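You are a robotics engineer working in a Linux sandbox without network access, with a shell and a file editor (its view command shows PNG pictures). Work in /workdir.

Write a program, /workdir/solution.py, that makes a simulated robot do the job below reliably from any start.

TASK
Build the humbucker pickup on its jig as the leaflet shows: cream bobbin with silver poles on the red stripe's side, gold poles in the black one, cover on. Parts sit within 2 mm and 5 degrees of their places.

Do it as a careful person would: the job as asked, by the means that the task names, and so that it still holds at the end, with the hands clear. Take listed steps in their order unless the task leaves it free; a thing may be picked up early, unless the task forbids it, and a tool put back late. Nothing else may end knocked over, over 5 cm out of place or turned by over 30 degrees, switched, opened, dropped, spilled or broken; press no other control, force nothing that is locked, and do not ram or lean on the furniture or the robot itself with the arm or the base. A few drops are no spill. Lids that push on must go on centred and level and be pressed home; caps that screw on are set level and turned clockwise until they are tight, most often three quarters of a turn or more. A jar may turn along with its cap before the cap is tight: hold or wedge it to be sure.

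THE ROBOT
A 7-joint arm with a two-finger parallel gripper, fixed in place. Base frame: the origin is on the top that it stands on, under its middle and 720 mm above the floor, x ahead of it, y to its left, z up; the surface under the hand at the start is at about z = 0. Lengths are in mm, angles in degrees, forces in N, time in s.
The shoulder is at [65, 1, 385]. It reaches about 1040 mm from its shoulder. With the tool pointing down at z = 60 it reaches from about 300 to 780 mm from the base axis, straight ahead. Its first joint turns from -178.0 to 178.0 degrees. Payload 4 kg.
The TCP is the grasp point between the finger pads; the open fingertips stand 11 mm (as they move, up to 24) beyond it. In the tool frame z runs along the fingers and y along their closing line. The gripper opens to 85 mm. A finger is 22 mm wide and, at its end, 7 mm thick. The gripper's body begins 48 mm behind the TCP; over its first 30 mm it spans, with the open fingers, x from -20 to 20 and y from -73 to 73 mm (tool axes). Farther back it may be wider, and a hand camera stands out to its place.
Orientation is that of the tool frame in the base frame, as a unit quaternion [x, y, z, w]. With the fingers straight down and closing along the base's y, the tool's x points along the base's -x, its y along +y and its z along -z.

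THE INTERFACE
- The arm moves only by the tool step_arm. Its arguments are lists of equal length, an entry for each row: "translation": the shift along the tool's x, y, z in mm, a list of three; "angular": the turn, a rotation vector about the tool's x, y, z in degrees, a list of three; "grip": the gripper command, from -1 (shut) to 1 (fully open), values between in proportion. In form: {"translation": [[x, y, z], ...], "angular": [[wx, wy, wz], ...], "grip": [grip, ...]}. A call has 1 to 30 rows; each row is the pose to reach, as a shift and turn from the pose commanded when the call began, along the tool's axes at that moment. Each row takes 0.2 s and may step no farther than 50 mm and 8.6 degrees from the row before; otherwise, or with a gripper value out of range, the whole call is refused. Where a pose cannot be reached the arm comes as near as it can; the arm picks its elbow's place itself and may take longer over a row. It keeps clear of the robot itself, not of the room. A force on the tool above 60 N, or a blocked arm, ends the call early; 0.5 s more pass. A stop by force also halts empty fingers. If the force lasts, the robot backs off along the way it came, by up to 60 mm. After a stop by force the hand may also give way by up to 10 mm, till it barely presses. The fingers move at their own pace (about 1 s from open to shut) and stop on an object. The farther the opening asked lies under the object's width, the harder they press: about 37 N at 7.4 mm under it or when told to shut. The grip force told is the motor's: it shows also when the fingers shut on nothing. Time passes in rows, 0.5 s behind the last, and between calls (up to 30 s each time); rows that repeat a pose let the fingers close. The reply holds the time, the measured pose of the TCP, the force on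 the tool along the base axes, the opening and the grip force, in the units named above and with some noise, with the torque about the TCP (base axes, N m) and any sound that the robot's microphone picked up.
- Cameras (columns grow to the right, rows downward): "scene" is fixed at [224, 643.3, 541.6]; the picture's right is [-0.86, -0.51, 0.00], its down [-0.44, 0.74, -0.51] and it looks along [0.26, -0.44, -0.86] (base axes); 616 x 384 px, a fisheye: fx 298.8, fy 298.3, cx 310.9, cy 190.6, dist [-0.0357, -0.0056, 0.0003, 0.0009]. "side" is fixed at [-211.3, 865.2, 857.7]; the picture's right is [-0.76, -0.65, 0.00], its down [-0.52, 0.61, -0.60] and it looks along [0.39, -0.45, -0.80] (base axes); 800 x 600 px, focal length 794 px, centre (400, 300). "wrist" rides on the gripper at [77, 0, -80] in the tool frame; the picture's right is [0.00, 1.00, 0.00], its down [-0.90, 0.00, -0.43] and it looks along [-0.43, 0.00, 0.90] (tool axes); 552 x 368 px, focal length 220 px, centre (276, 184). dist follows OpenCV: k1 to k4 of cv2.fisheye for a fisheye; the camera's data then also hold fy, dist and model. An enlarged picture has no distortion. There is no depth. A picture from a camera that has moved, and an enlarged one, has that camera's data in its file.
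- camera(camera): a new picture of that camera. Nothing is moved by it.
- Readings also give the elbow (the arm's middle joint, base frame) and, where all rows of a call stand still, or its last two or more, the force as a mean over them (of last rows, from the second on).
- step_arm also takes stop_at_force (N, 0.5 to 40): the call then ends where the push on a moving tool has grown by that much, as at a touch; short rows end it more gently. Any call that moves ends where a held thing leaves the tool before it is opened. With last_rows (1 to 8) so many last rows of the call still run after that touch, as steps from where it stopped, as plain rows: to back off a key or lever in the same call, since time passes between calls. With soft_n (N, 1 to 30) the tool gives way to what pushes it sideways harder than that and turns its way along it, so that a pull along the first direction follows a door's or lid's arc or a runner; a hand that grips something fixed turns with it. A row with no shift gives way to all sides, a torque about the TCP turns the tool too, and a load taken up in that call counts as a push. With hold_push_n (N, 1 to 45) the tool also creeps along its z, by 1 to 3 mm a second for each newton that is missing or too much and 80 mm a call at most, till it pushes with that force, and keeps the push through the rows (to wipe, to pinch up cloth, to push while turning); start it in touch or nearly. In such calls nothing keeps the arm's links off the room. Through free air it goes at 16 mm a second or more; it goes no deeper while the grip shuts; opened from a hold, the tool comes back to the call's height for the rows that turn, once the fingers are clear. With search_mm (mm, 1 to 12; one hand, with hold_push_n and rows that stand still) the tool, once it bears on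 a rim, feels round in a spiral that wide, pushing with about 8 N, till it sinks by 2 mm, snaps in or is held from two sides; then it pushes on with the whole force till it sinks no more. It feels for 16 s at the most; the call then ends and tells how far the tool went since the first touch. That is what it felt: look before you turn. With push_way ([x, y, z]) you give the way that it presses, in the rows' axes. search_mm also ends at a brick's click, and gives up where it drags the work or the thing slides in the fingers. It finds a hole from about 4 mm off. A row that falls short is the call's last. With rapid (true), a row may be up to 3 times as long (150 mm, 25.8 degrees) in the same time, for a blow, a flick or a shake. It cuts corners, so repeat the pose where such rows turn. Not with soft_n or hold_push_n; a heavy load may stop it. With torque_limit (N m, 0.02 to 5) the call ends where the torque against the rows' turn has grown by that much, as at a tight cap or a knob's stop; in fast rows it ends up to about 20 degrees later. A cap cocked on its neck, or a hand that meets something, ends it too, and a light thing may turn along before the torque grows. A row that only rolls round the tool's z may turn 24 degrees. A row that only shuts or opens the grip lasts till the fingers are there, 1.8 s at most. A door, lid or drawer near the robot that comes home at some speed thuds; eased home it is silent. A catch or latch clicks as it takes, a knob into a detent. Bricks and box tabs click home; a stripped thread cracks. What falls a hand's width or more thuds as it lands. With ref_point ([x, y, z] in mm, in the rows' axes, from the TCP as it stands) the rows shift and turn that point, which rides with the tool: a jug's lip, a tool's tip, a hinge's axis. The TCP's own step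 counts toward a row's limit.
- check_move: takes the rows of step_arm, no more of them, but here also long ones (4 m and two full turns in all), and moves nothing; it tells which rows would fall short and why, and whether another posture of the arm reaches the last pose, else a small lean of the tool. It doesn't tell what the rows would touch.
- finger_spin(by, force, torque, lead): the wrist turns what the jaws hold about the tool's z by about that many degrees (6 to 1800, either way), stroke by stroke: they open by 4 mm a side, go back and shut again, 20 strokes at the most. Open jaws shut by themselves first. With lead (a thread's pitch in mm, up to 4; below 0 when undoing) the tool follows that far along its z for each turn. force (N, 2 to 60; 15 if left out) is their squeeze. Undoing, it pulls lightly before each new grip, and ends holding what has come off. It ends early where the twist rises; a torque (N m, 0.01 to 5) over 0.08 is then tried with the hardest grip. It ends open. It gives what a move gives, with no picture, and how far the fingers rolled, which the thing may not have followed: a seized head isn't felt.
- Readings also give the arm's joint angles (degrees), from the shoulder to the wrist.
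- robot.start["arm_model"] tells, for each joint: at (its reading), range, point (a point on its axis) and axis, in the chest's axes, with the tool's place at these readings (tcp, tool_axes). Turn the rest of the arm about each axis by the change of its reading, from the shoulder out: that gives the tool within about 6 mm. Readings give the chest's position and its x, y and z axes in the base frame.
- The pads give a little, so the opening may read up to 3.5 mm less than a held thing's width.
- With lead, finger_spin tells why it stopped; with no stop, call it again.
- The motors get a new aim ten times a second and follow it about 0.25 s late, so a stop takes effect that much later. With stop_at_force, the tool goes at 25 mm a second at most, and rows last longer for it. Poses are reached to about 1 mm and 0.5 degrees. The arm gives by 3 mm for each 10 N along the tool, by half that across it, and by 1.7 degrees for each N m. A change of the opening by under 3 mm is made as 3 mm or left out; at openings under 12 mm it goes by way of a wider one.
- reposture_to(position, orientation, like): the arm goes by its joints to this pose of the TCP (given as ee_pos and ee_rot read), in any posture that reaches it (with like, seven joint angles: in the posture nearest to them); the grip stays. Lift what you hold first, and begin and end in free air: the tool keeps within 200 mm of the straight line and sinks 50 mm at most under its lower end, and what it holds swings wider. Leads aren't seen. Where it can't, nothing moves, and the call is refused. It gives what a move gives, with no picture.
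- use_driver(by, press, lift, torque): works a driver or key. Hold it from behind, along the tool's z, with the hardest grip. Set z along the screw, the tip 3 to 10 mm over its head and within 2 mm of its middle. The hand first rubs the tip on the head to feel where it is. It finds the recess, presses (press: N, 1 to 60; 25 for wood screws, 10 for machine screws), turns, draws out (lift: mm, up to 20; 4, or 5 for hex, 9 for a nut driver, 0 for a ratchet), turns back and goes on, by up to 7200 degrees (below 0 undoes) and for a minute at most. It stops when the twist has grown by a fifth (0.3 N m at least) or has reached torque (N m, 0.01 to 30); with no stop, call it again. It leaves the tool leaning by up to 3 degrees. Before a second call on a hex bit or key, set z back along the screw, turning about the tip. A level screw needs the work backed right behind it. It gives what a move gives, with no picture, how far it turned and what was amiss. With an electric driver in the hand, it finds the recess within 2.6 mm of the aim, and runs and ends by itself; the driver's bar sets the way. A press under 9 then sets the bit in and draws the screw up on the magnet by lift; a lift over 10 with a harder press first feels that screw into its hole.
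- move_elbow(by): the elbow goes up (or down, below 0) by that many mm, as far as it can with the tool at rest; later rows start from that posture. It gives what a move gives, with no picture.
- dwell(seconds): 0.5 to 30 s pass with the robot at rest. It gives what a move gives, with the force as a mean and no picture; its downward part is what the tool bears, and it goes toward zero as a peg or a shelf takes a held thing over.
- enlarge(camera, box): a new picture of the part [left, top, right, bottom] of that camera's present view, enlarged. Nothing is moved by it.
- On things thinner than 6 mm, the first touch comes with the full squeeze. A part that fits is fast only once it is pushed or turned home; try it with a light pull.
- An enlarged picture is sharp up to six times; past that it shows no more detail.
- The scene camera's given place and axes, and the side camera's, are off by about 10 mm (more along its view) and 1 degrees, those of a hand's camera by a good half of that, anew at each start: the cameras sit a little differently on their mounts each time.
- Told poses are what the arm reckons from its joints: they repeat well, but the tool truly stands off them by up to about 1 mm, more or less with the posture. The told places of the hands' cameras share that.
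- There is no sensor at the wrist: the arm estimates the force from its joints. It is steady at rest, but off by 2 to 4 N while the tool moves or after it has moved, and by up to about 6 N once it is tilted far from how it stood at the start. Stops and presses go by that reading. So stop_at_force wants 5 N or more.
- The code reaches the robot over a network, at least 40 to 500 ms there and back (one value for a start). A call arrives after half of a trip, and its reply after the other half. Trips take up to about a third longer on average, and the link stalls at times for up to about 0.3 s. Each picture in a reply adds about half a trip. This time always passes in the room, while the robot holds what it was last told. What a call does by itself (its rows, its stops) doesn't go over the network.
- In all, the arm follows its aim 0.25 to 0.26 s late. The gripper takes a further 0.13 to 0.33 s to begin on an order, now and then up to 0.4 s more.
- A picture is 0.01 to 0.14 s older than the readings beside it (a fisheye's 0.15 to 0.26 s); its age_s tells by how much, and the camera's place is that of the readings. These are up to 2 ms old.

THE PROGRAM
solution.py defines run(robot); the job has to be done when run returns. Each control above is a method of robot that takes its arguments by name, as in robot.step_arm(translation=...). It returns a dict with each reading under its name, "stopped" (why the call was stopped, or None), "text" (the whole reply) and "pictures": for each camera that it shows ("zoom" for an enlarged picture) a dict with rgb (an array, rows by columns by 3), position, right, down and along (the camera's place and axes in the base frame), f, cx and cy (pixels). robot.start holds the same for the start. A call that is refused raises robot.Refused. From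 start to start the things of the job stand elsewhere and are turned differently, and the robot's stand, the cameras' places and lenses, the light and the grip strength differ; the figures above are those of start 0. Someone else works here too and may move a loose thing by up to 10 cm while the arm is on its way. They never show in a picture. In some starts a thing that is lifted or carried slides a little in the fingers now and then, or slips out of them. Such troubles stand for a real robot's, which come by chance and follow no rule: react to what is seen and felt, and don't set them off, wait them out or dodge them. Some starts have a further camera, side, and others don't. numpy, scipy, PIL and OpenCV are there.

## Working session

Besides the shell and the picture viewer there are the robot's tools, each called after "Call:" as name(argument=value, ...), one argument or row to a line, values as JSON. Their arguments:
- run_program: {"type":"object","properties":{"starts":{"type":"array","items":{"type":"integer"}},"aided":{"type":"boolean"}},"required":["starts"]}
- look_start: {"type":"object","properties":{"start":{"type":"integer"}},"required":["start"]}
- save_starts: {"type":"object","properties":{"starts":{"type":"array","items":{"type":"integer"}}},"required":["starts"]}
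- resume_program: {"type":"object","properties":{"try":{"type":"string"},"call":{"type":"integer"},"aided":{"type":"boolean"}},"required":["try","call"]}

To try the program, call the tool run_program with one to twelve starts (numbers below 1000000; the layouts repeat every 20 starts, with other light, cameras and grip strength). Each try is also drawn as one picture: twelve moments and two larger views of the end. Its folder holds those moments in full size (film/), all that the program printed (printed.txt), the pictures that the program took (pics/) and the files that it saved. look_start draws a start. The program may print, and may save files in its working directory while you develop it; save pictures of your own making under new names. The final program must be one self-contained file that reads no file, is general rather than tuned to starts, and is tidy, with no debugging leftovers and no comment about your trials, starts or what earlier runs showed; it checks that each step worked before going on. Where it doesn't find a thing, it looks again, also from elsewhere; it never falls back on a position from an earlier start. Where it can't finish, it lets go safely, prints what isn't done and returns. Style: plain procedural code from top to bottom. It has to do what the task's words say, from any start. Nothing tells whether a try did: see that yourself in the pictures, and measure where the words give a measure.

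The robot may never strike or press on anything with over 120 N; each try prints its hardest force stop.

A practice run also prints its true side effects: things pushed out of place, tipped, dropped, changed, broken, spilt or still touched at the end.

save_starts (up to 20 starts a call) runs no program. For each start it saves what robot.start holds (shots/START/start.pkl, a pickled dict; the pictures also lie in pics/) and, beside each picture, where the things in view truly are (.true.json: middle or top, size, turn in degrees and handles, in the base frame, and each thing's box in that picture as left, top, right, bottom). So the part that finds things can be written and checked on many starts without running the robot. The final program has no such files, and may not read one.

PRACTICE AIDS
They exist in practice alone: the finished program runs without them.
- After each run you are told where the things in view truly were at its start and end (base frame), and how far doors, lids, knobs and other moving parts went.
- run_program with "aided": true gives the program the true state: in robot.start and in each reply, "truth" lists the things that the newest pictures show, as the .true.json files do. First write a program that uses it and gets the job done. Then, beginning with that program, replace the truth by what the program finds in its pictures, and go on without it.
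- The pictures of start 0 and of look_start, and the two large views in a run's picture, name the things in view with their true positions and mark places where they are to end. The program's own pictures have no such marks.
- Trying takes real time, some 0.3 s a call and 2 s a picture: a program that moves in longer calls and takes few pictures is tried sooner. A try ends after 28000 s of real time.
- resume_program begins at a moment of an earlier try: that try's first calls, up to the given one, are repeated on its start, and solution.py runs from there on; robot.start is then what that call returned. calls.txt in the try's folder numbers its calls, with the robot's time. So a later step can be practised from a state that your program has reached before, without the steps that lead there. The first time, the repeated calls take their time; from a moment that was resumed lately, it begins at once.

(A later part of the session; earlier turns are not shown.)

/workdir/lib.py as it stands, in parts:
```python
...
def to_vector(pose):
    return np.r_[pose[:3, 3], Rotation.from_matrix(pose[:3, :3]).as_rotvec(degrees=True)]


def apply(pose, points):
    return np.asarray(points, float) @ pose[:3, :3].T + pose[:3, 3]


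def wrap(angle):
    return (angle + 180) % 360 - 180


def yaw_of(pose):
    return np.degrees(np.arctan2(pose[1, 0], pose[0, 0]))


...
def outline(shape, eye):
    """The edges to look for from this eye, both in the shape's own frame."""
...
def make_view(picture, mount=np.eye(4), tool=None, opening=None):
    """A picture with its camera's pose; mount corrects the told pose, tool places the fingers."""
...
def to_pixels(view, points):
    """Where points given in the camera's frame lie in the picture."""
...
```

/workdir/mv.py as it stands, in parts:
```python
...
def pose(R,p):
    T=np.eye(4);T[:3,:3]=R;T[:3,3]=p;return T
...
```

View /workdir/pics/sv5.png

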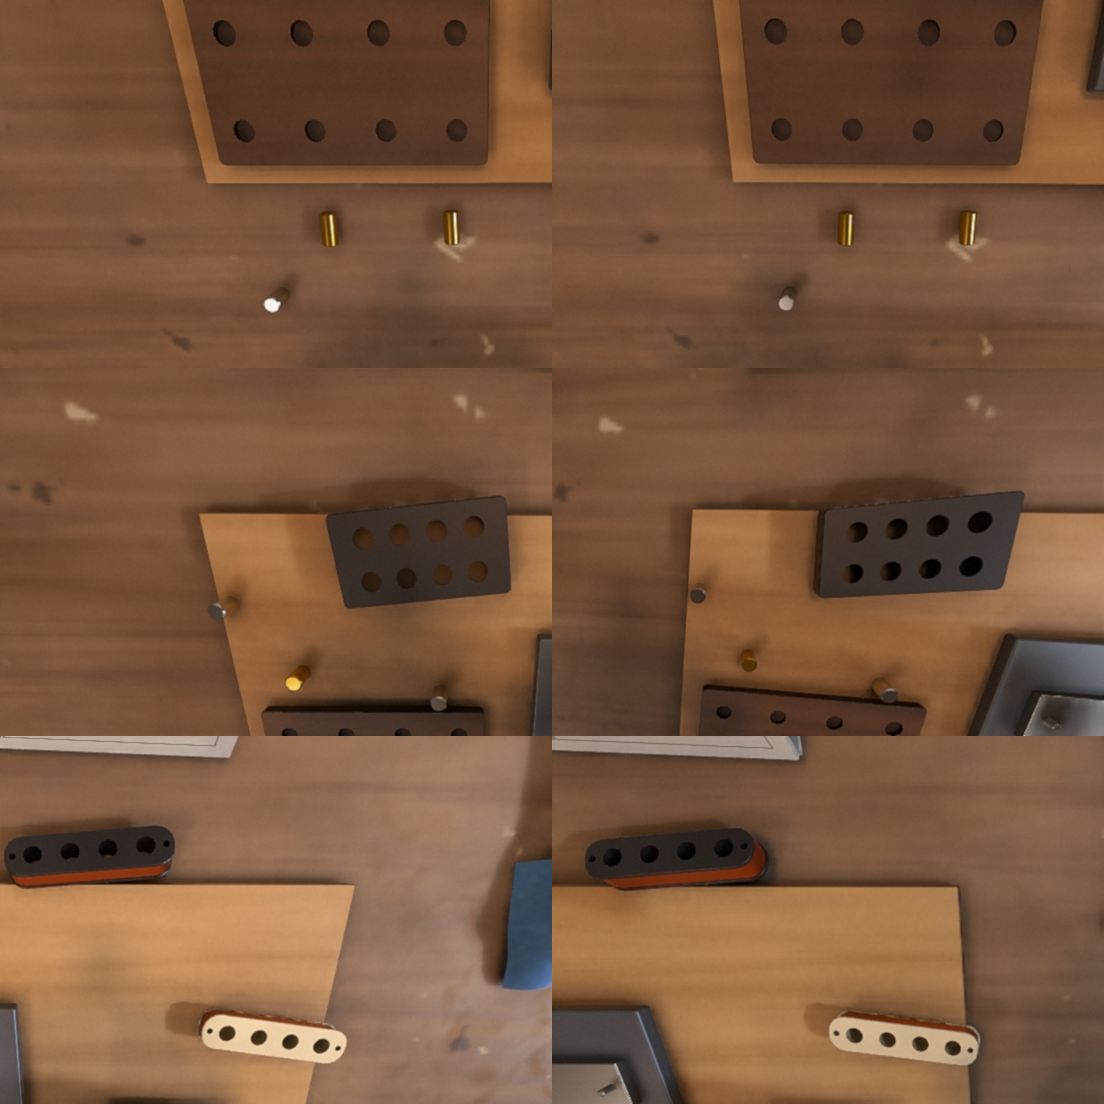

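Call:
run_program(
  starts=[35,38,32,27,28,29,26,21,37,22,23,24],
  aided=true,
)

```text
start 35: the program ran to its end; ended at 97 s after 77 calls; force stops 0; side effects: none; picture: runs/009_start35/film.png
truly, at the start (base frame, mm): brass baseplate middle [18.0, -272.0, 25.0], turned 135.0 degrees; wound cream bobbin middle [-127.0, -288.0, 16.0], turned 19.0 degrees; wound black bobbin middle [-76.0, -332.0, 16.0], turned -152.0 degrees; silver pole piece middle [340.0, -490.0, 10.0], turned -90.0 degrees; silver pole piece middle [312.0, -498.0, 9.0], turned -113.0 degrees; silver pole piece middle [122.0, -327.0, 19.0], turned 55.0 degrees; silver pole piece middle [20.0, -338.0, 19.0], turned -103.0 degrees; gold pole piece middle [276.0, -571.0, 23.0], turned 135.0 degrees; gold pole piece middle [244.0, -668.0, 5.0], turned 45.0 degrees; gold pole piece middle [150.0, -247.0, 10.0], turned -10.0 degrees; gold pole piece middle [131.0, -295.0, 10.0], turned 156.0 degrees; black pickup cover middle [76.0, -540.0, 17.0], turned -66.0 degrees; pickup leaflet middle [-100.0, -602.0, 133.0], turned 139.0 degrees; pickup jig middle [99.0, -424.0, 24.0], turned 135.0 degrees; pickup parts board middle [92.0, -431.0, 9.0], turned 135.0 degrees; blue flannel middle [-305.0, -233.0, 17.0], its own corners [[-232.0, -264.0, 1.0], [-272.0, -161.0, 2.0], [-389.0, -181.0, 7.0], [-300.0, -342.0, 3.0]], 30% lying open
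truly, at the end (base frame, mm): brass baseplate middle [18.0, -272.0, 25.0], turned 135.0 degrees; wound cream bobbin middle [-127.0, -289.0, 16.0], turned 19.0 degrees; wound black bobbin middle [-76.0, -332.0, 16.0], turned -152.0 degrees; silver pole piece middle [340.0, -490.0, 10.0], turned -90.0 degrees; silver pole piece middle [312.0, -498.0, 9.0], turned -113.0 degrees; silver pole piece middle [122.0, -327.0, 19.0], turned 55.0 degrees; silver pole piece middle [20.0, -338.0, 19.0], turned -103.0 degrees; gold pole piece middle [276.0, -571.0, 23.0], turned 135.0 degrees; gold pole piece middle [244.0, -668.0, 5.0], turned 45.0 degrees; gold pole piece middle [150.0, -247.0, 10.0], turned -10.0 degrees; gold pole piece middle [131.0, -295.0, 10.0], turned 156.0 degrees; black pickup cover middle [76.0, -540.0, 17.0], turned -66.0 degrees; blue flannel middle [-305.0, -233.0, 17.0], its own corners [[-232.0, -264.0, 1.0], [-272.0, -161.0, 2.0], [-389.0, -181.0, 7.0], [-300.0, -342.0, 3.0]], 30% lying open; pickup jig middle [99.0, -424.0, 24.0], turned 135.0 degrees; pickup parts board middle [92.0, -431.0, 9.0], turned 135.0 degrees; pickup leaflet middle [-100.0, -602.0, 133.0], turned 139.0 degrees

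start 38: the program ran to its end; ended at 89 s after 76 calls; force stops 0; side effects: none; picture: runs/009_start38/film.png
truly, at the start (base frame, mm): brass baseplate middle [180.0, 305.0, 25.0], turned -90.0 degrees; wound cream bobbin middle [305.0, 230.0, 16.0], turned -155.0 degrees; wound black bobbin middle [318.0, 320.0, 16.0], turned -3.0 degrees; silver pole piece middle [167.0, 699.0, 23.0], turned -90.0 degrees; silver pole piece middle [244.0, 620.0, 19.0], turned -90.0 degrees; silver pole piece middle [152.0, 430.0, 19.0], turned 60.0 degrees; silver pole piece middle [114.0, 355.0, 10.0], turned 34.0 degrees; gold pole piece middle [209.0, 699.0, 23.0], turned -90.0 degrees; gold pole piece middle [259.0, 591.0, 19.0], turned -128.0 degrees; gold pole piece middle [68.0, 386.0, 10.0], turned -177.0 degrees; gold pole piece middle [129.0, 479.0, 5.0], turned -89.0 degrees; black pickup cover middle [330.0, 585.0, 17.0], turned 2.0 degrees; pickup leaflet middle [490.0, 455.0, 133.0], turned -90.0 degrees; pickup jig middle [230.0, 470.0, 24.0], turned -90.0 degrees; pickup parts board middle [240.0, 470.0, 9.0], turned -90.0 degrees
truly, at the end (base frame, mm): brass baseplate middle [180.0, 305.0, 25.0], turned -90.0 degrees; wound cream bobbin middle [305.0, 230.0, 16.0], turned -155.0 degrees; wound black bobbin middle [318.0, 320.0, 16.0], turned -3.0 degrees; silver pole piece middle [167.0, 699.0, 23.0], turned -90.0 degrees; silver pole piece middle [244.0, 620.0, 19.0], turned -90.0 degrees; silver pole piece middle [152.0, 430.0, 19.0], turned 60.0 degrees; silver pole piece middle [114.0, 355.0, 10.0], turned 34.0 degrees; gold pole piece middle [209.0, 699.0, 23.0], turned -90.0 degrees; gold pole piece middle [259.0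, 591.0, 19.0], turned -128.0 degrees; gold pole piece middle [68.0, 386.0, 10.0], turned -177.0 degrees; gold pole piece middle [129.0, 479.0, 5.0], turned -89.0 degrees; black pickup cover middle [330.0, 585.0, 17.0], turned 2.0 degrees; blue flannel middle [380.0, 49.0, 17.0], its own corners [[350.0, 122.0, 1.0], [306.0, 22.0, 2.0], [403.0, -47.0, 7.0], [454.0, 129.0, 3.0]], 30% lying open; pickup jig middle [230.0, 470.0, 24.0], turned -90.0 degrees; pickup leaflet middle [490.0, 455.0, 133.0], turned -90.0 degrees; pickup parts board middle [240.0, 470.0, 9.0], turned -90.0 degrees

start 32: the program ran to its end; ended at 103 s after 79 calls; force stops 0; side effects: none; picture: runs/009_start32/film.png
truly, at the start (base frame, mm): brass baseplate middle [272.0, 159.0, 25.0], turned -135.0 degrees; wound cream bobbin middle [318.0, 113.0, 16.0], turned -135.0 degrees; wound black bobbin middle [339.0, 41.0, 16.0], turned -105.0 degrees; silver pole piece middle [542.0, 447.0, 23.0], turned -135.0 degrees; silver pole piece middle [547.0, 325.0, 19.0], turned -159.0 degrees; silver pole piece middle [256.0, 297.0, 10.0], turned 60.0 degrees; silver pole piece middle [366.0, 282.0, 19.0], turned -92.0 degrees; gold pole piece middle [686.0, 310.0, 5.0], turned -141.0 degrees; gold pole piece middle [516.0, 422.0, 23.0], turned -135.0 degrees; gold pole piece middle [271.0, 241.0, 10.0], turned -20.0 degrees; gold pole piece middle [413.0, 371.0, 10.0], turned -129.0 degrees; black pickup cover middle [584.0, 263.0, 17.0], turned -155.0 degrees; pickup jig middle [424.0, 240.0, 24.0], turned -135.0 degrees; pickup parts board middle [431.0, 233.0, 9.0], turned -135.0 degrees
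truly, at the end (base frame, mm): brass baseplate middle [272.0, 159.0, 25.0], turned -135.0 degrees; wound cream bobbin middle [318.0, 113.0, 16.0], turned -135.0 degrees; wound black bobbin middle [339.0, 41.0, 16.0], turned -105.0 degrees; silver pole piece middle [542.0, 447.0, 23.0], turned -135.0 degrees; silver pole piece middle [547.0, 325.0, 19.0], turned -159.0 degrees; silver pole piece middle [256.0, 297.0, 10.0], turned 60.0 degrees; silver pole piece middle [366.0, 282.0, 19.0], turned -92.0 degrees; gold pole piece middle [686.0, 310.0, 5.0], turned -141.0 degrees; gold pole piece middle [516.0, 422.0, 23.0], turned -135.0 degrees; gold pole piece middle [271.0, 241.0, 10.0], turned -20.0 degrees; gold pole piece middle [413.0, 371.0, 10.0], turned -129.0 degrees; black pickup cover middle [584.0, 263.0, 17.0], turned -155.0 degrees; blue flannel middle [233.0, -163.0, 17.0], its own corners [[264.0, -91.0, 1.0], [161.0, -131.0, 2.0], [181.0, -247.0, 7.0], [342.0, -159.0, 3.0]], 30% lying open; pickup leaflet middle [589.0, 26.0, 133.0], turned -131.0 degrees; pickup jig middle [424.0, 241.0, 24.0], turned -135.0 degrees; pickup parts board middle [431.0, 233.0, 9.0], turned -135.0 degrees

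start 27: the program ran to its end; ended at 112 s after 75 calls; force stops 0; side effects: none; picture: runs/009_start27/film.png
truly, at the start (base frame, mm): brass baseplate middle [180.0, 305.0, 25.0], turned -90.0 degrees; wound cream bobbin middle [303.0, 212.0, 16.0], turned 165.0 degrees; wound black bobbin middle [336.0, 517.0, 16.0], turned 84.0 degrees; silver pole piece middle [118.0, 692.0, 5.0], turned 89.0 degrees; silver pole piece middle [238.0, 685.0, 19.0], turned -122.0 degrees; silver pole piece middle [107.0, 396.0, 10.0], turned -4.0 degrees; silver pole piece middle [158.0, 565.0, 19.0], turned -117.0 degrees; gold pole piece middle [251.0, 604.0, 19.0], turned -165.0 degrees; gold pole piece middle [246.0, 577.0, 19.0], turned -67.0 degrees; gold pole piece middle [129.0, 597.0, 10.0], turned -118.0 degrees; gold pole piece middle [92.0, 331.0, 10.0], turned 33.0 degrees; black pickup cover middle [295.0, 645.0, 17.0], turned -90.0 degrees
truly, at the end (base frame, mm): brass baseplate middle [180.0, 305.0, 25.0], turned -90.0 degrees; wound cream bobbin middle [303.0, 212.0, 16.0], turned 165.0 degrees; wound black bobbin middle [336.0, 517.0, 16.0], turned 84.0 degrees; silver pole piece middle [118.0, 692.0, 5.0], turned 89.0 degrees; silver pole piece middle [238.0, 685.0, 19.0], turned -122.0 degrees; silver pole piece middle [107.0, 396.0, 10.0], turned -4.0 degrees; silver pole piece middle [158.0, 565.0, 19.0], turned -117.0 degrees; gold pole piece middle [251.0, 604.0, 19.0], turned -165.0 degrees; gold pole piece middle [246.0, 577.0, 19.0], turned -67.0 degrees; gold pole piece middle [129.0, 597.0, 10.0], turned -118.0 degrees; gold pole piece middle [92.0, 331.0, 10.0], turned 33.0 degrees; black pickup cover middle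 [295.0, 645.0, 17.0], turned -90.0 degrees; blue flannel middle [380.0, 49.0, 17.0], its own corners [[350.0, 122.0, 1.0], [306.0, 22.0, 2.0], [403.0, -47.0, 7.0], [454.0, 129.0, 3.0]], 30% lying open; pickup jig middle [230.0, 470.0, 24.0], turned -90.0 degrees; pickup parts board middle [240.0, 470.0, 9.0], turned -90.0 degrees; pickup leaflet middle [507.0, 487.0, 133.0], turned -86.0 degrees

start 28: the program ran to its end; ended at 86 s after 76 calls; force stops 0; side effects: none; picture: runs/009_start28/film.png
truly, at the start (base frame, mm): brass baseplate middle [308.0, 53.0, 25.0], turned -135.0 degrees; wound cream bobbin middle [354.0, 7.0, 16.0], turned -135.0 degrees; wound black bobbin middle [424.0, -67.0, 14.0], turned -104.0 degrees; silver pole piece middle [540.0, 383.0, 10.0], turned 155.0 degrees; silver pole piece middle [681.0, 265.0, 19.0], turned 81.0 degrees; silver pole piece middle [477.0, 302.0, 10.0], turned 29.0 degrees; silver pole piece middle [276.0, 112.0, 10.0], turned 116.0 degrees; gold pole piece middle [537.0, 189.0, 19.0], turned -58.0 degrees; gold pole piece middle [600.0, 262.0, 19.0], turned -21.0 degrees; gold pole piece middle [412.0, 202.0, 19.0], turned -52.0 degrees; gold pole piece middle [448.0, 268.0, 10.0], turned -160.0 degrees; black pickup cover middle [643.0, 192.0, 17.0], turned 138.0 degrees; pickup leaflet middle [655.0, -55.0, 133.0], turned -134.0 degrees; pickup jig middle [460.0, 134.0, 24.0], turned -135.0 degrees; pickup parts board middle [467.0, 127.0, 9.0], turned -135.0 degrees
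truly, at the end (base frame, mm): brass baseplate middle [308.0, 53.0, 25.0], turned -135.0 degrees; wound cream bobbin middle [354.0, 7.0, 16.0], turned -135.0 degrees; wound black bobbin middle [424.0, -67.0, 14.0], turned -104.0 degrees; silver pole piece middle [540.0, 383.0, 10.0], turned 155.0 degrees; silver pole piece middle [681.0, 265.0, 19.0], turned 81.0 degrees; silver pole piece middle [477.0, 302.0, 10.0], turned 29.0 degrees; silver pole piece middle [276.0, 112.0, 10.0], turned 116.0 degrees; gold pole piece middle [537.0, 189.0, 19.0], turned -58.0 degrees; gold pole piece middle [600.0, 262.0, 19.0], turned -21.0 degrees; gold pole piece middle [412.0, 202.0, 19.0], turned -52.0 degrees; gold pole piece middle [448.0, 268.0, 10.0], turned -160.0 degrees; black pickup cover middle [643.0, 192.0, 17.0], turned 138.0 degrees; blue flannel middle [268.0, -269.0, 17.0], its own corners [[299.0, -197.0, 1.0], [197.0, -237.0, 2.0], [216.0, -354.0, 7.0], [377.0, -265.0, 3.0]], 30% lying open; pickup jig middle [460.0, 134.0, 24.0], turned -135.0 degrees; pickup parts board middle [467.0, 127.0, 9.0], turned -135.0 degrees; pickup leaflet middle [655.0, -55.0, 133.0], turned -134.0 degrees

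start 29: the program ran to its end; ended at 77 s after 75 calls; force stops 0; side effects: none; picture: runs/009_start29/film.png
truly, at the start (base frame, mm): brass baseplate middle [180.0, 255.0, 25.0], turned -90.0 degrees; wound cream bobbin middle [249.0, 215.0, 16.0], turned 95.0 degrees; wound black bobbin middle [349.0, 197.0, 13.0], turned 103.0 degrees; silver pole piece middle [120.0, 638.0, 10.0], turned 119.0 degrees; silver pole piece middle [209.0, 613.0, 23.0], turned -90.0 degrees; silver pole piece middle [114.0, 265.0, 10.0], turned -151.0 degrees; silver pole piece middle [91.0, 349.0, 10.0], turned -127.0 degrees; gold pole piece middle [236.0, 611.0, 19.0], turned 140.0 degrees; gold pole piece middle [277.0, 559.0, 19.0], turned 75.0 degrees; gold pole piece middle [121.0, 341.0, 10.0], turned 45.0 degrees; gold pole piece middle [119.0, 304.0, 10.0], turned 173.0 degrees; black pickup cover middle [319.0, 644.0, 17.0], turned 33.0 degrees
truly, at the end (base frame, mm): brass baseplate middle [180.0, 255.0, 25.0], turned -90.0 degrees; wound cream bobbin middle [249.0, 215.0, 16.0], turned 95.0 degrees; wound black bobbin middle [349.0, 197.0, 13.0], turned 103.0 degrees; silver pole piece middle [120.0, 638.0, 10.0], turned 119.0 degrees; silver pole piece middle [209.0, 613.0, 23.0], turned -90.0 degrees; silver pole piece middle [114.0, 265.0, 10.0], turned -151.0 degrees; silver pole piece middle [91.0, 349.0, 10.0], turned -127.0 degrees; gold pole piece middle [236.0, 611.0, 19.0], turned 140.0 degrees; gold pole piece middle [277.0, 559.0, 19.0], turned 74.0 degrees; gold pole piece middle [121.0, 341.0, 10.0], turned 45.0 degrees; gold pole piece middle [119.0, 304.0, 10.0], turned 173.0 degrees; black pickup cover middle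 [319.0, 644.0, 17.0], turned 33.0 degrees; blue flannel middle [380.0, -1.0, 17.0], its own corners [[350.0, 72.0, 1.0], [306.0, -28.0, 2.0], [403.0, -97.0, 7.0], [454.0, 79.0, 3.0]], 30% lying open; pickup leaflet middle [488.0, 368.0, 133.0], turned -91.0 degrees; pickup jig middle [230.0, 420.0, 24.0], turned -90.0 degrees; pickup parts board middle [240.0, 420.0, 9.0], turned -90.0 degrees

start 26: the program ran to its end; ended at 74 s after 76 calls; force stops 0; side effects: none; picture: runs/009_start26/film.png
truly, at the start (base frame, mm): brass baseplate middle [305.0, -130.0, 25.0], turned -180.0 degrees; wound cream bobbin middle [305.0, -195.0, 16.0], turned -180.0 degrees; wound black bobbin middle [308.0, -275.0, 16.0], turned -33.0 degrees; silver pole piece middle [699.0, -117.0, 23.0], turned -180.0 degrees; silver pole piece middle [704.0, -241.0, 19.0], turned 41.0 degrees; silver pole piece middle [524.0, -96.0, 19.0], turned 83.0 degrees; silver pole piece middle [576.0, -185.0, 19.0], turned -67.0 degrees; gold pole piece middle [725.0, -269.0, 19.0], turned -90.0 degrees; gold pole piece middle [640.0, -95.0, 19.0], turned 49.0 degrees; gold pole piece middle [405.0, -99.0, 19.0], turned -76.0 degrees; gold pole piece middle [556.0, -109.0, 19.0], turned -14.0 degrees; black pickup cover middle [616.0, -295.0, 16.0], turned -171.0 degrees; pickup leaflet middle [470.0, -440.0, 133.0], turned 180.0 degrees; pickup jig middle [470.0, -180.0, 24.0], turned 180.0 degrees; pickup parts board middle [470.0, -190.0, 9.0], turned 180.0 degrees
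truly, at the end (base frame, mm): brass baseplate middle [305.0, -130.0, 25.0], turned 180.0 degrees; wound cream bobbin middle [305.0, -195.0, 16.0], turned 180.0 degrees; wound black bobbin middle [308.0, -275.0, 16.0], turned -33.0 degrees; silver pole piece middle [699.0, -117.0, 23.0], turned 180.0 degrees; silver pole piece middle [704.0, -241.0, 19.0], turned 41.0 degrees; silver pole piece middle [524.0, -96.0, 19.0], turned 83.0 degrees; silver pole piece middle [576.0, -185.0, 19.0], turned -67.0 degrees; gold pole piece middle [725.0, -269.0, 19.0], turned -90.0 degrees; gold pole piece middle [640.0, -95.0, 19.0], turned 49.0 degrees; gold pole piece middle [405.0, -99.0, 19.0], turned -76.0 degrees; gold pole piece middle [556.0, -109.0, 19.0], turned -14.0 degrees; black pickup cover middle [616.0, -295.0, 16.0], turned -171.0 degrees; blue flannel middle [49.0, -330.0, 17.0], its own corners [[122.0, -300.0, 1.0], [22.0, -256.0, 2.0], [-47.0, -353.0, 7.0], [129.0, -404.0, 3.0]], 30% lying open; pickup jig middle [470.0, -180.0, 24.0], turned 180.0 degrees; pickup parts board middle [470.0, -190.0, 9.0], turned 180.0 degrees; pickup leaflet middle [470.0, -440.0, 133.0], turned 180.0 degrees

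start 21: the program ran to its end; ended at 91 s after 81 calls; force stops 0; side effects: none; picture: runs/009_start21/film.png
truly, at the start (base frame, mm): brass baseplate middle [541.0, 371.0, 25.0], turned 45.0 degrees; wound cream bobbin middle [562.0, 467.0, 16.0], turned 133.0 degrees; wound black bobbin middle [443.0, 433.0, 16.0], turned 166.0 degrees; silver pole piece middle [337.0, 8.0, 10.0], turned -150.0 degrees; silver pole piece middle [314.0, 78.0, 10.0], turned 106.0 degrees; silver pole piece middle [434.0, 233.0, 19.0], turned -113.0 degrees; silver pole piece middle [541.0, 255.0, 10.0], turned -24.0 degrees; gold pole piece middle [160.0, 189.0, 19.0], turned 27.0 degrees; gold pole piece middle [300.0, 230.0, 19.0], turned -81.0 degrees; gold pole piece middle [322.0, 134.0, 23.0], turned 45.0 degrees; gold pole piece middle [421.0, 198.0, 19.0], turned 179.0 degrees; black pickup cover middle [233.0, 279.0, 17.0], turned 65.0 degrees
truly, at the end (base frame, mm): brass baseplate middle [541.0, 371.0, 25.0], turned 45.0 degrees; wound cream bobbin middle [562.0, 467.0, 16.0], turned 133.0 degrees; wound black bobbin middle [443.0, 433.0, 16.0], turned 166.0 degrees; silver pole piece middle [337.0, 8.0, 10.0], turned -150.0 degrees; silver pole piece middle [314.0, 78.0, 10.0], turned 106.0 degrees; silver pole piece middle [434.0, 233.0, 19.0], turned -113.0 degrees; silver pole piece middle [541.0, 255.0, 10.0], turned -24.0 degrees; gold pole piece middle [160.0, 189.0, 19.0], turned 27.0 degrees; gold pole piece middle [300.0, 230.0, 19.0], turned -81.0 degrees; gold pole piece middle [322.0, 134.0, 23.0], turned 45.0 degrees; gold pole piece middle [421.0, 198.0, 19.0], turned 179.0 degrees; black pickup cover middle [233.0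, 279.0, 17.0], turned 65.0 degrees; blue flannel middle [581.0, 693.0, 17.0], its own corners [[550.0, 621.0, 1.0], [652.0, 661.0, 2.0], [633.0, 778.0, 7.0], [472.0, 689.0, 3.0]], 30% lying open; pickup jig middle [389.0, 290.0, 24.0], turned 45.0 degrees; pickup parts board middle [382.0, 297.0, 9.0], turned 45.0 degrees; pickup leaflet middle [171.0, 457.0, 133.0], turned 50.0 degrees

start 37: the program ran to its end; ended at 90 s after 78 calls; force stops 0; side effects: none; picture: runs/009_start37/film.png
truly, at the start (base frame, mm): brass baseplate middle [645.0, -120.0, 25.0], turned 0.0 degrees; wound cream bobbin middle [627.0, -54.0, 16.0], turned -176.0 degrees; wound black bobbin middle [530.0, 36.0, 16.0], turned 82.0 degrees; silver pole piece middle [241.0, -232.0, 10.0], turned 113.0 degrees; silver pole piece middle [295.0, -30.0, 19.0], turned 28.0 degrees; silver pole piece middle [541.0, -141.0, 19.0], turned 174.0 degrees; silver pole piece middle [368.0, -179.0, 10.0], turned 155.0 degrees; gold pole piece middle [307.0, -57.0, 19.0], turned 134.0 degrees; gold pole piece middle [287.0, -133.0, 23.0], turned 0.0 degrees; gold pole piece middle [323.0, -133.0, 23.0], turned 0.0 degrees; gold pole piece middle [468.0, -173.0, 10.0], turned 79.0 degrees; black pickup cover middle [402.0, 33.0, 17.0], turned 2.0 degrees; pickup leaflet middle [472.0, 203.0, 133.0], turned -3.0 degrees; pickup jig middle [480.0, -70.0, 24.0], turned 0.0 degrees; pickup parts board middle [480.0, -60.0, 9.0], turned 0.0 degrees
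truly, at the end (base frame, mm): brass baseplate middle [645.0, -120.0, 25.0], turned 0.0 degrees; wound cream bobbin middle [627.0, -54.0, 16.0], turned -176.0 degrees; wound black bobbin middle [530.0, 36.0, 16.0], turned 82.0 degrees; silver pole piece middle [241.0, -232.0, 10.0], turned 113.0 degrees; silver pole piece middle [295.0, -30.0, 19.0], turned 28.0 degrees; silver pole piece middle [541.0, -141.0, 19.0], turned 174.0 degrees; silver pole piece middle [368.0, -179.0, 10.0], turned 155.0 degrees; gold pole piece middle [307.0, -57.0, 19.0], turned 134.0 degrees; gold pole piece middle [287.0, -133.0, 23.0], turned 0.0 degrees; gold pole piece middle [323.0, -133.0, 23.0], turned 0.0 degrees; gold pole piece middle [468.0, -173.0, 10.0], turned 79.0 degrees; black pickup cover middle [402.0, 33.0, 17.0], turned 2.0 degrees; blue flannel middle [901.0, 80.0, 17.0], its own corners [[828.0, 50.0, 1.0], [928.0, 6.0, 2.0], [997.0, 103.0, 7.0], [821.0, 154.0, 3.0]], 30% lying open; pickup jig middle [480.0, -70.0, 24.0], turned 0.0 degrees; pickup parts board middle [480.0, -60.0, 9.0], turned 0.0 degrees; pickup leaflet middle [472.0, 203.0, 133.0], turned -3.0 degrees

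start 22: the program ran to its end; ended at 103 s after 77 calls; force stops 0; side effects: none; picture: runs/009_start22/film.png
truly, at the start (base frame, mm): brass baseplate middle [18.0, -272.0, 25.0], turned 135.0 degrees; wound cream bobbin middle [-28.0, -318.0, 16.0], turned 135.0 degrees; wound black bobbin middle [-126.0, -337.0, 16.0], turned 176.0 degrees; silver pole piece middle [353.0, -496.0, 10.0], turned -163.0 degrees; silver pole piece middle [162.0, -545.0, 19.0], turned 158.0 degrees; silver pole piece middle [250.0, -428.0, 10.0], turned 48.0 degrees; silver pole piece middle [136.0, -314.0, 10.0], turned 113.0 degrees; gold pole piece middle [187.0, -535.0, 19.0], turned -150.0 degrees; gold pole piece middle [308.0, -494.0, 10.0], turned -146.0 degrees; gold pole piece middle [255.0, -491.0, 23.0], turned 135.0 degrees; gold pole piece middle [209.0, -441.0, 19.0], turned -95.0 degrees; black pickup cover middle [218.0, -619.0, 17.0], turned -31.0 degrees; pickup jig middle [99.0, -424.0, 24.0], turned 135.0 degrees; pickup parts board middle [92.0, -431.0, 9.0], turned 135.0 degrees
truly, at the end (base frame, mm): brass baseplate middle [18.0, -272.0, 25.0], turned 135.0 degrees; wound cream bobbin middle [-28.0, -318.0, 16.0], turned 135.0 degrees; wound black bobbin middle [-126.0, -337.0, 16.0], turned 176.0 degrees; silver pole piece middle [353.0, -496.0, 10.0], turned -163.0 degrees; silver pole piece middle [162.0, -545.0, 19.0], turned 158.0 degrees; silver pole piece middle [250.0, -428.0, 10.0], turned 48.0 degrees; silver pole piece middle [136.0, -314.0, 10.0], turned 113.0 degrees; gold pole piece middle [187.0, -535.0, 19.0], turned -150.0 degrees; gold pole piece middle [308.0, -494.0, 10.0], turned -146.0 degrees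; gold pole piece middle [255.0, -491.0, 23.0], turned 135.0 degrees; gold pole piece middle [209.0, -441.0, 19.0], turned -95.0 degrees; black pickup cover middle [218.0, -619.0, 17.0], turned -31.0 degrees; blue flannel middle [-305.0, -233.0, 17.0], its own corners [[-232.0, -264.0, 1.0], [-272.0, -161.0, 2.0], [-389.0, -181.0, 7.0], [-300.0, -342.0, 3.0]], 30% lying open; pickup jig middle [99.0, -424.0, 24.0], turned 135.0 degrees; pickup parts board middle [92.0, -431.0, 9.0], turned 135.0 degrees; pickup leaflet middle [-54.0, -637.0, 133.0], turned 137.0 degrees

start 23: the program ran to its end; ended at 93 s after 77 calls; force stops 0; side effects: none; picture: runs/009_start23/film.png
truly, at the start (base frame, mm): brass baseplate middle [80.0, 255.0, 25.0], turned -90.0 degrees; wound cream bobbin middle [165.0, 226.0, 16.0], turned 31.0 degrees; wound black bobbin middle [225.0, 487.0, 16.0], turned 93.0 degrees; silver pole piece middle [67.0, 649.0, 23.0], turned -90.0 degrees; silver pole piece middle [138.0, 645.0, 19.0], turned 169.0 degrees; silver pole piece middle [117.0, 515.0, 19.0], turned 119.0 degrees; silver pole piece middle [60.0, 408.0, 19.0], turned -40.0 degrees; gold pole piece middle [156.0, 529.0, 19.0], turned 75.0 degrees; gold pole piece middle [67.0, 613.0, 23.0], turned -90.0 degrees; gold pole piece middle [58.0, 499.0, 19.0], turned -61.0 degrees; gold pole piece middle [-16.0, 328.0, 10.0], turned -81.0 degrees; black pickup cover middle [195.0, 595.0, 17.0], turned -90.0 degrees; pickup jig middle [130.0, 420.0, 24.0], turned -90.0 degrees; pickup parts board middle [140.0, 420.0, 9.0], turned -90.0 degrees; pickup leaflet middle [376.0, 362.0, 133.0], turned -93.0 degrees
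truly, at the end (base frame, mm): brass baseplate middle [80.0, 255.0, 25.0], turned -90.0 degrees; wound cream bobbin middle [165.0, 226.0, 16.0], turned 31.0 degrees; wound black bobbin middle [225.0, 487.0, 16.0], turned 93.0 degrees; silver pole piece middle [67.0, 649.0, 23.0], turned -90.0 degrees; silver pole piece middle [138.0, 645.0, 19.0], turned 169.0 degrees; silver pole piece middle [117.0, 515.0, 19.0], turned 119.0 degrees; silver pole piece middle [60.0, 408.0, 19.0], turned -40.0 degrees; gold pole piece middle [156.0, 529.0, 19.0], turned 75.0 degrees; gold pole piece middle [67.0, 613.0, 23.0], turned -90.0 degrees; gold pole piece middle [58.0, 499.0, 19.0], turned -61.0 degrees; gold pole piece middle [-16.0, 328.0, 10.0], turned -81.0 degrees; black pickup cover middle [195.0, 595.0, 17.0], turned -90.0 degrees; blue flannel middle [280.0, -1.0, 17.0], its own corners [[250.0, 72.0, 1.0], [206.0, -28.0, 2.0], [303.0, -97.0, 7.0], [354.0, 79.0, 3.0]], 30% lying open; pickup leaflet middle [376.0, 362.0, 133.0], turned -93.0 degrees; pickup jig middle [130.0, 420.0, 24.0], turned -90.0 degrees; pickup parts board middle [140.0, 420.0, 9.0], turned -90.0 degrees

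start 24: the program ran to its end; ended at 96 s after 79 calls; force stops 0; side effects: none; picture: runs/009_start24/film.png
truly, at the start (base frame, mm): brass baseplate middle [272.0, 159.0, 25.0], turned -135.0 degrees; wound cream bobbin middle [359.0, 122.0, 16.0], turned -77.0 degrees; wound black bobbin middle [339.0, 16.0, 16.0], turned -19.0 degrees; silver pole piece middle [501.0, 469.0, 10.0], turned 49.0 degrees; silver pole piece middle [546.0, 392.0, 23.0], turned -135.0 degrees; silver pole piece middle [394.0, 346.0, 10.0], turned 66.0 degrees; silver pole piece middle [445.0, 396.0, 10.0], turned -126.0 degrees; gold pole piece middle [653.0, 354.0, 19.0], turned 8.0 degrees; gold pole piece middle [666.0, 375.0, 10.0], turned 31.0 degrees; gold pole piece middle [301.0, 236.0, 19.0], turned -142.0 degrees; gold pole piece middle [350.0, 308.0, 10.0], turned -114.0 degrees; black pickup cover middle [561.0, 301.0, 17.0], turned -3.0 degrees; pickup jig middle [424.0, 240.0, 24.0], turned -135.0 degrees; pickup parts board middle [431.0, 233.0, 9.0], turned -135.0 degrees
truly, at the end (base frame, mm): brass baseplate middle [272.0, 159.0, 25.0], turned -135.0 degrees; wound cream bobbin middle [359.0, 122.0, 16.0], turned -77.0 degrees; wound black bobbin middle [339.0, 16.0, 16.0], turned -19.0 degrees; silver pole piece middle [501.0, 469.0, 10.0], turned 49.0 degrees; silver pole piece middle [546.0, 392.0, 23.0], turned -135.0 degrees; silver pole piece middle [394.0, 346.0, 10.0], turned 66.0 degrees; silver pole piece middle [445.0, 396.0, 10.0], turned -126.0 degrees; gold pole piece middle [653.0, 354.0, 19.0], turned 8.0 degrees; gold pole piece middle [666.0, 375.0, 10.0], turned 31.0 degrees; gold pole piece middle [301.0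, 236.0, 19.0], turned -142.0 degrees; gold pole piece middle [350.0, 308.0, 10.0], turned -114.0 degrees; black pickup cover middle [561.0, 301.0, 17.0], turned -3.0 degrees; blue flannel middle [233.0, -163.0, 17.0], its own corners [[264.0, -91.0, 1.0], [161.0, -131.0, 2.0], [181.0, -247.0, 7.0], [342.0, -159.0, 3.0]], 30% lying open; pickup jig middle [424.0, 241.0, 24.0], turned -135.0 degrees; pickup parts board middle [431.0, 233.0, 9.0], turned -135.0 degrees; pickup leaflet middle [632.0, 90.0, 133.0], turned -132.0 degrees
```

```bash
cd /workdir && cat > data.py <<'E'
import pickle,glob,numpy as np,cv2
from types import SimpleNamespace
import lib as L
np.set_printoptions(precision=2,suppress=True,linewidth=200)
def unpack(p):
    pic=dict(rgb=p['rgb'],position=p['told'][:3,3],right=p['told'][:3,0],down=p['told'][:3,1],along=p['told'][:3,2],f=p['focal'][0],cx=p['centre'][0]+.5,cy=p['centre'][1]+.5)
    v=L.make_view(pic,tool=p['tool'],opening=p['opening']); v.pose=p['pose']; return v
RUNS=sorted(glob.glob('/workdir/runs/008_*/out.pkl')+glob.glob('/workdir/runs/009_*/out.pkl'))
def load(f):
    d=pickle.load(open(f,'rb')); d['name']=f.split('/')[-2]
    d['views']=[(fr,h,[unpack(v) for v in vs]) for fr,h,vs in d['views']]
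    d['cell']=SimpleNamespace(jig=d['jig'],board=d['board'],leaflet=d['leaflet'],loose=[],built=[],mount=d['mount'])
    T={}
    for t in d['truth'].values():
        if not any(o['name']==t['name'] and np.linalg.norm(np.subtract(o['centre'],t['centre']))<4 for o in T.values()): T[len(T)]=t
    d['truth']=list(T.values())
    return d
E
cat > t2.py <<'E'
from data import *
from PIL import Image
rows=[]
for f in RUNS:
    d=load(f); T={t['name']:t for t in d['truth']}
    def df(p,t): return (p[:2,3]-t['centre'][:2]).round(1), round(L.wrap(L.yaw_of(p)-t['yaw']),1)
    lf=T['pickup leaflet']; loc=L.apply(L.inv(d['leaflet']),lf['centre'])
    h=[l for l in open(f.replace('out.pkl','log.txt')) if l.startswith(('height','Trace','   CHECK'))]
    print(d['name'],len(d['views']),'jig',*df(d['jig'],T['pickup jig']),'board',*df(d['board'],T['pickup parts board']),'leaf',loc[:2].round(),round(L.wrap(L.yaw_of(d['leaflet'])-lf['yaw']),1),'mount',L.to_vector(d['mount']),[x[:12] for x in h])
    row=[]
    for t in sorted(d['truth'],key=lambda t:t['name']):
        if 'pole' not in t['name']: continue
        c=np.array(t['centre'])
        fr,h,vs=min(d['views'],key=lambda e:np.abs(L.apply(L.inv(e[0]),c)[:2]/e[1]).max())
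        for v in vs:
            px=L.to_pixels(v,L.apply(L.inv(v.pose),c))
            row.append(cv2.resize(cv2.getRectSubPix(v.rgb,(48,48),tuple(map(float,px))),(84,84),interpolation=cv2.INTER_CUBIC))
    rows.append(np.hstack(row[:16]))
Image.fromarray(np.clip(np.vstack(rows),0,255).astype(np.uint8)).save('pics/poles.png')
E
python3 t2.py
```

```text
008_start13 6 jig [-1.1 -1.2] -0.0 board [-1.6 -1.4] -0.1 leaf [ 3. 96.] -0.6 mount [ 2.38 -3.67  5.84  0.16 -0.04 -0.03] ['   CHECK [48', '   CHECK [40', '   CHECK [56', 'height -1.20']
008_start19 6 jig [-0.  -0.3] -0.2 board [-0.6 -0.4] -0.3 leaf [ 4. 93.] -0.3 mount [-5.52 -2.83  6.82 -0.03 -0.8   0.1 ] ['height -0.29']
008_start5 6 jig [ 0.1 -0.8] 0.4 board [ 0.5 -0.5] 0.4 leaf [ 8. 95.] 0.4 mount [ 2.67 -1.66 -5.67  0.62  0.16  0.04] ['height -0.79']
009_start21 6 jig [1.  0.5] 0.2 board [ 0.3 -0. ] 0.2 leaf [ 5. 95.] -0.3 mount [-2.74  2.35 -4.62 -0.37 -0.48  0.12] ['height -0.29']
009_start22 6 jig [-0.4 -0.9] -0.2 board [-1.  -0.9] -0.3 leaf [ 5. 95.] -0.3 mount [ 0.15  5.76 -8.96  0.17  0.44  0.14] ['height -0.19']
009_start23 6 jig [-0.5  0.9] 1.1 board [-0.6  3.1] 1.0 leaf [ 9. 96.] 0.0 mount [ 1.65  2.46 -3.73 -0.56  0.1  -0.66] ['height 0.0\n']
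009_start24 6 jig [0.7 0.2] -0.3 board [1.  0.8] -0.3 leaf [ 4. 95.] -0.8 mount [-4.32  2.11 -4.84  0.99  0.22 -0.11] ['height -0.29']
009_start26 6 jig [0.4 0.1] 0.2 board [0.5 0. ] 0.2 leaf [ 5. 96.] -0.3 mount [  2.46   2.5  -13.52   0.15  -0.06  -0.37] ['height -0.39']
009_start27 6 jig [ 0.4 -0.6] 0.5 board [0.4 0.4] 0.5 leaf [ 8. 95.] 0.5 mount [ 2.79 -4.37  9.86 -0.51 -0.05 -0.39] ['height -1.0\n']
009_start28 6 jig [0.3 0.4] 0.1 board [1.  1.6] 0.3 leaf [ 6. 96.] -0.2 mount [ 1.87 -2.13  1.53  0.07 -0.1   0.09] ['height -0.29']
009_start29 6 jig [ 4.1 -2.1] 0.5 board [ 4.2 -1. ] 0.4 leaf [ 4. 90.] 0.4 mount [ 0.14 -0.46  8.93 -0.49  0.25  0.23] ['height -0.70']
009_start32 6 jig [-1.2 -0.5] -0.1 board [-1.3 -0.3] -0.1 leaf [ 2. 96.] -0.1 mount [-1.1  -3.65 -6.03  0.33 -0.19  0.08] ['height -0.69']
009_start35 6 jig [0.3 8.3] -0.8 board [-0.3  8.1] -0.9 leaf [ -7. 104.] -0.4 mount [-5.91  0.73  5.09  0.18  0.11  0.76] ['height -0.69']
009_start37 6 jig [1.5 4. ] 0.4 board [3.6 4.8] 0.4 leaf [ 3. 92.] 0.9 mount [-6.29  1.66 -5.04 -0.55  1.1   0.36] ['height -0.60']
009_start38 6 jig [4.3 1.7] 0.5 board [4.5 2.9] 0.5 leaf [ 8. 91.] 0.5 mount [ 3.49 -0.73  2.99 -0.55 -0.31 -0.06] ['height -0.70']
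```

View /workdir/pics/poles.png

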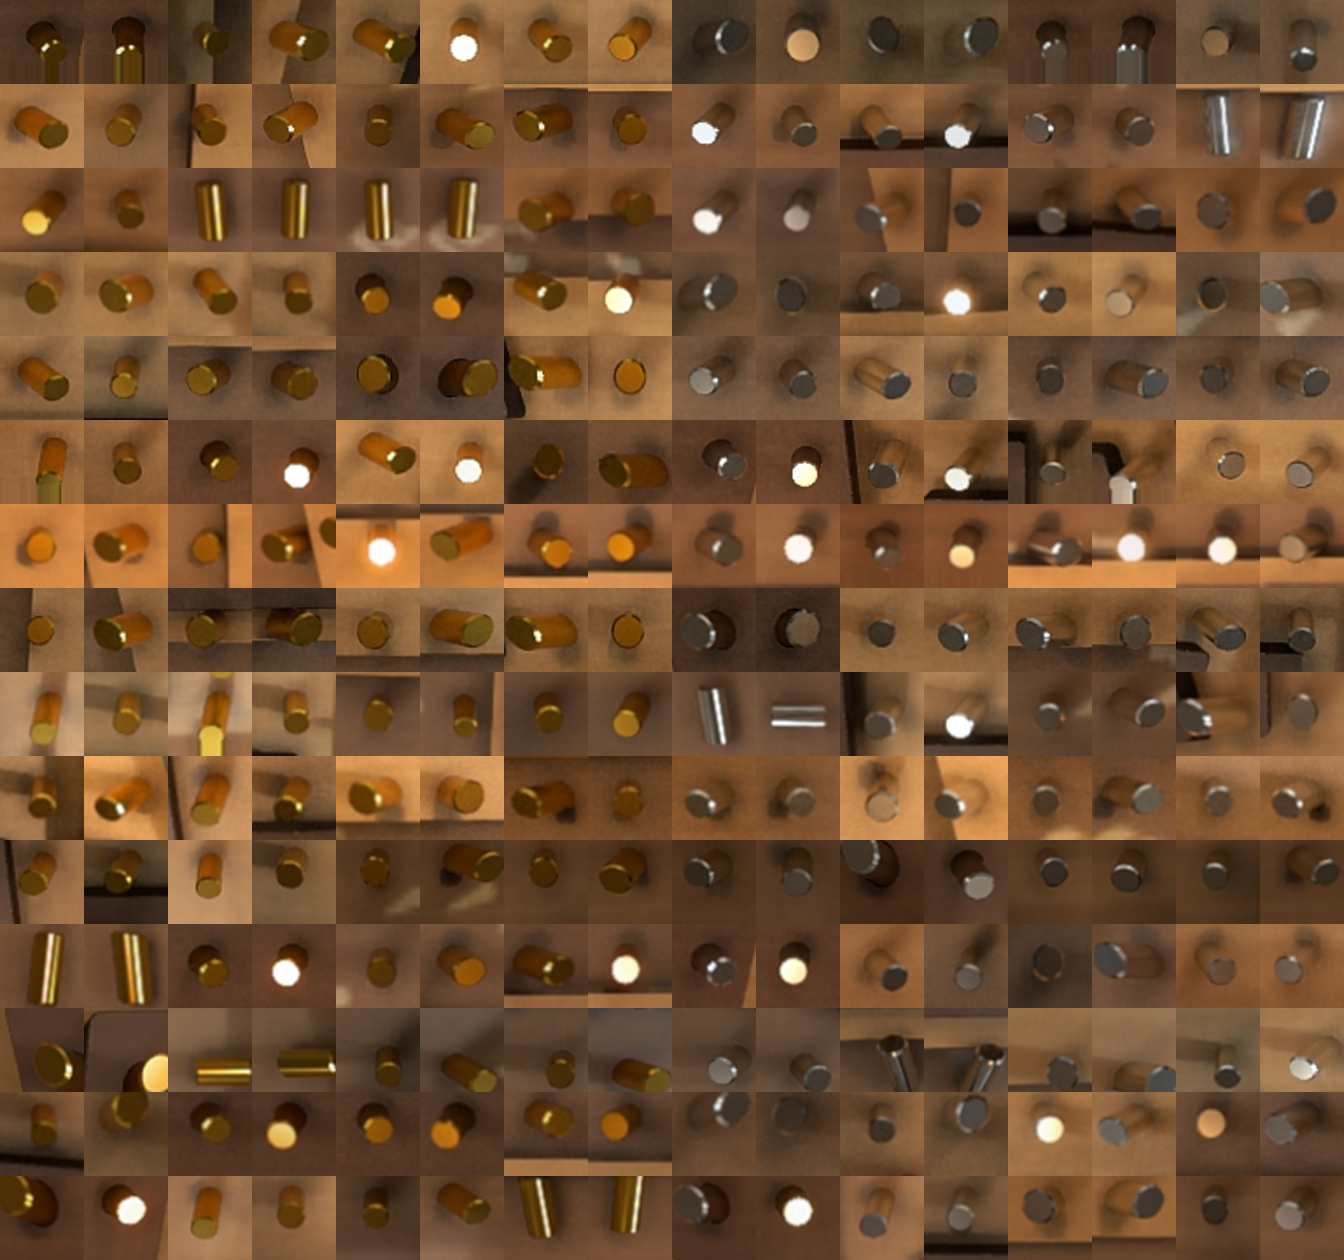

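```bash
cd /workdir && for s in 29 35 37 38 23 28; do grep '^station' runs/009_start$s/log.txt | sed 's/.*mount/mount/'; done; head -24 runs/009_start35/log.txt | cut -c1-200; python3 - <<'E'
from data import *
from PIL import Image
d=load('/workdir/runs/009_start35/out.pkl')
ims=[]
for p in d['calib'][:5]:
    v=unpack(p); im=p['rgb'].copy()
    e=L.outline('bare jig',L.apply(L.inv(d['jig']),v.pose[:3,3]))
    for q in L.to_pixels(v,L.apply(L.inv(v.pose)@d['jig'],e[:,:3])): cv2.circle(im,(int(round(q[0])),int(round(q[1]))),1,(0,255,0),-1)
    ims.append(im)
ims.append(ims[0]*0)
Image.fromarray(np.vstack([np.hstack(ims[i:i+2]) for i in (0,2,4)])).save('pics/cal.png')
E
```

```text
mount [ 0.14 -0.46  8.93 -0.49  0.25  0.23] cpu 3.484585075 support [0.98, 0.98, 0.75, 0.15, 0.36]
mount [-5.91  0.73  5.09  0.18  0.11  0.76] cpu 3.594237852 support [0.98, 0.75, 0.98, 0.36, 0.2]
mount [-6.29  1.66 -5.04 -0.55  1.1   0.36] cpu 3.5251111880000003 support [0.97, 0.75, 0.96, 0.2, 0.39]
mount [ 3.49 -0.73  2.99 -0.55 -0.31 -0.06] cpu 3.8769547429999998 support [0.98, 0.78, 0.98, 0.37, 0.22]
mount [ 1.65  2.46 -3.73 -0.56  0.1  -0.66] cpu 3.706555378 support [0.98, 0.99, 0.95, 0.98, 0.88]
mount [ 1.87 -2.13  1.53  0.07 -0.1   0.09] cpu 3.891722675 support [0.97, 0.98, 0.96, 0.98, 0.98]
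   send n2 t1.1 [-106.8 -451.3  320. ] yaw 180.0 tilt 0.0 err [-0.2 -0.5  0.6] F[-0.5, -0.3, -0.8] w85.2 q[-107, 27, 6, 87, -3, 66, -67]  
   send n8 t6.0 [  80.3 -466.   320. ] yaw -134.0 tilt 0.0 err [0.6 0.5 0.2] F[-0.9, 0.0, 0.4] w85.2 q[-93, 26, -7, 90, 3, 64, -49]  
   send n1 t7.0 [  80.5 -465.8  320.1] yaw -133.9 tilt 0.1 err [0.  0.3 0. ] F[-1.0, 0.1, 0.4] w85.2 q[-93, 26, -7, 90, 3, 64, -49]  
   snap [-0.44  0.09  0.54  0.05 -0.06 -0.01] 298.9
   send n13 t11.6 [ 130.7 -358.   125.2] yaw 155.2 tilt 0.0 err [-0.4  0.3 -0.1] F[0.6, -0.5, 0.1] w85.2 q[-74, 36, 8, 122, -11, 22, -115]  
   send n1 t12.6 [ 130.6 -357.9  125.2] yaw 155.2 tilt 0.0 err [-0.3  0.   0.1] F[0.5, -0.6, 0.2] w85.2 q[-74, 36, 8, 122, -11, 22, -115]  
   snap [-0.28  0.24 -0.06 -0.06  0.08 -0.06] 350.8
   send n13 t16.7 [ 122.7 -377.4  125.2] yaw -124.8 tilt 0.0 err [ 0.5  0.5 -0.2] F[-0.6, 0.9, -0.3] w85.2 q[-89, 38, -12, 118, 17, 26, -61]  
   send n1 t17.6 [ 122.7 -377.4  125.2] yaw -124.8 tilt 0.0 err [0.5 0.4 0. ] F[-0.6, 0.9, -0.3] w85.2 q[-89, 38, -12, 118, 17, 26, -61]  
   snap [-0.02 -0.35  0.24 -0.09  0.02 -0.13] 428.3
   send n14 t22.2 [  70.1 -419.4  125.2] yaw -44.8 tilt 0.0 err [ 0.1  0.4 -0.4] F[0.1, 0.6, 2.1] w85.2 q[-112, 46, -35, 111, 43, 37, 5]  
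   send n1 t23.1 [  70.1 -419.3  125.1] yaw -44.8 tilt 0.0 err [ 0.2  0.2 -0.1] F[0.0, 0.6, 2.0] w85.2 q[-112, 46, -35, 111, 43, 37, 5]  
   snap [ 0.12  0.03  0.21 -0.08 -0.01 -0.13] 391.2
   send n12 t27.1 [  62.  -438.5  125.2] yaw 35.2 tilt 0.0 err [-0.   0.   0.5] F[-0.7, 1.5, 0.1] w85.2 q[-123, 55, -54, 107, 58, 51, 75]  
   send n1 t28.2 [  62.  -438.5  125.3] yaw 35.2 tilt 0.0 err [-0.   0.   0.5] F[-0.7, 1.6, 0.1] w85.2 q[-123, 55, -54, 107, 58, 51, 75]  
   snap [-0.11  0.41  0.38 -0.    0.02 -0.17] 419.1
station [  99.3 -415.7    0. ] yaw 134.2 tilt 0.0 [ 0.1 10.5  0. ] yaw -0.2 tilt 0.0 [ 20.3 169.9   0. ] yaw 4.3 tilt 0.0 mount [-5.91  0.73  5.09  0.18  0.11  0.76] cpu 3.594237852 support [0.98, 0.7
   send n4 t31.9 [  62.  -438.5  125.4] yaw 35.2 tilt 0.0 err [0.1 0.  0.3] F[-0.7, 1.5, 0.0] w0.0 q[-123, 55, -54, 107, 58, 51, 75]  
   send n19 t39.8 [  99.3 -415.7   67.5] yaw -84.6 tilt 0.0 err [0.2 0.  0.4] F[-1.3, -0.6, -0.5] w0.0 q[-69, 49, 23, 113, -41, 27, 37]  
   send n20 t43.4 [  99.3 -415.7   45.5] yaw -84.6 tilt 0.0 err [-0.   0.2  7.3] F[-1.8, 0.3, 1.4] w0.0 q[-70, 50, 21, 113, -42, 24, 38] {'stop_at_force': 5} stopped in row 14: the force on the tool c
   send n4 t45.0 [  99.3 -415.7   87.5] yaw -84.6 tilt 0.0 err [-0.3  0.4  0. ] F[-0.8, 0.7, -1.5] w0.0 q[-68, 46, 25, 113, -39, 29, 36]  
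height -0.6999999999999957
   send n4 t48.0 [  99.2 -415.5   87.5] yaw -84.6 tilt 0.0 err [0.  0.2 0.3] F[-1.2, 0.3, -1.4] w85.2 q[-68, 46, 24, 114, -39, 29, 37]  
   send n10 t51.1 [ 115.6 -236.3  185. ] yaw -135.9 tilt 0.0 err [ 0.7  0.5 -1. ] F[-0.5, 0.0, -1.1] w85.2 q[-37, 23, 52, 142, -39, 29, -14]  
```

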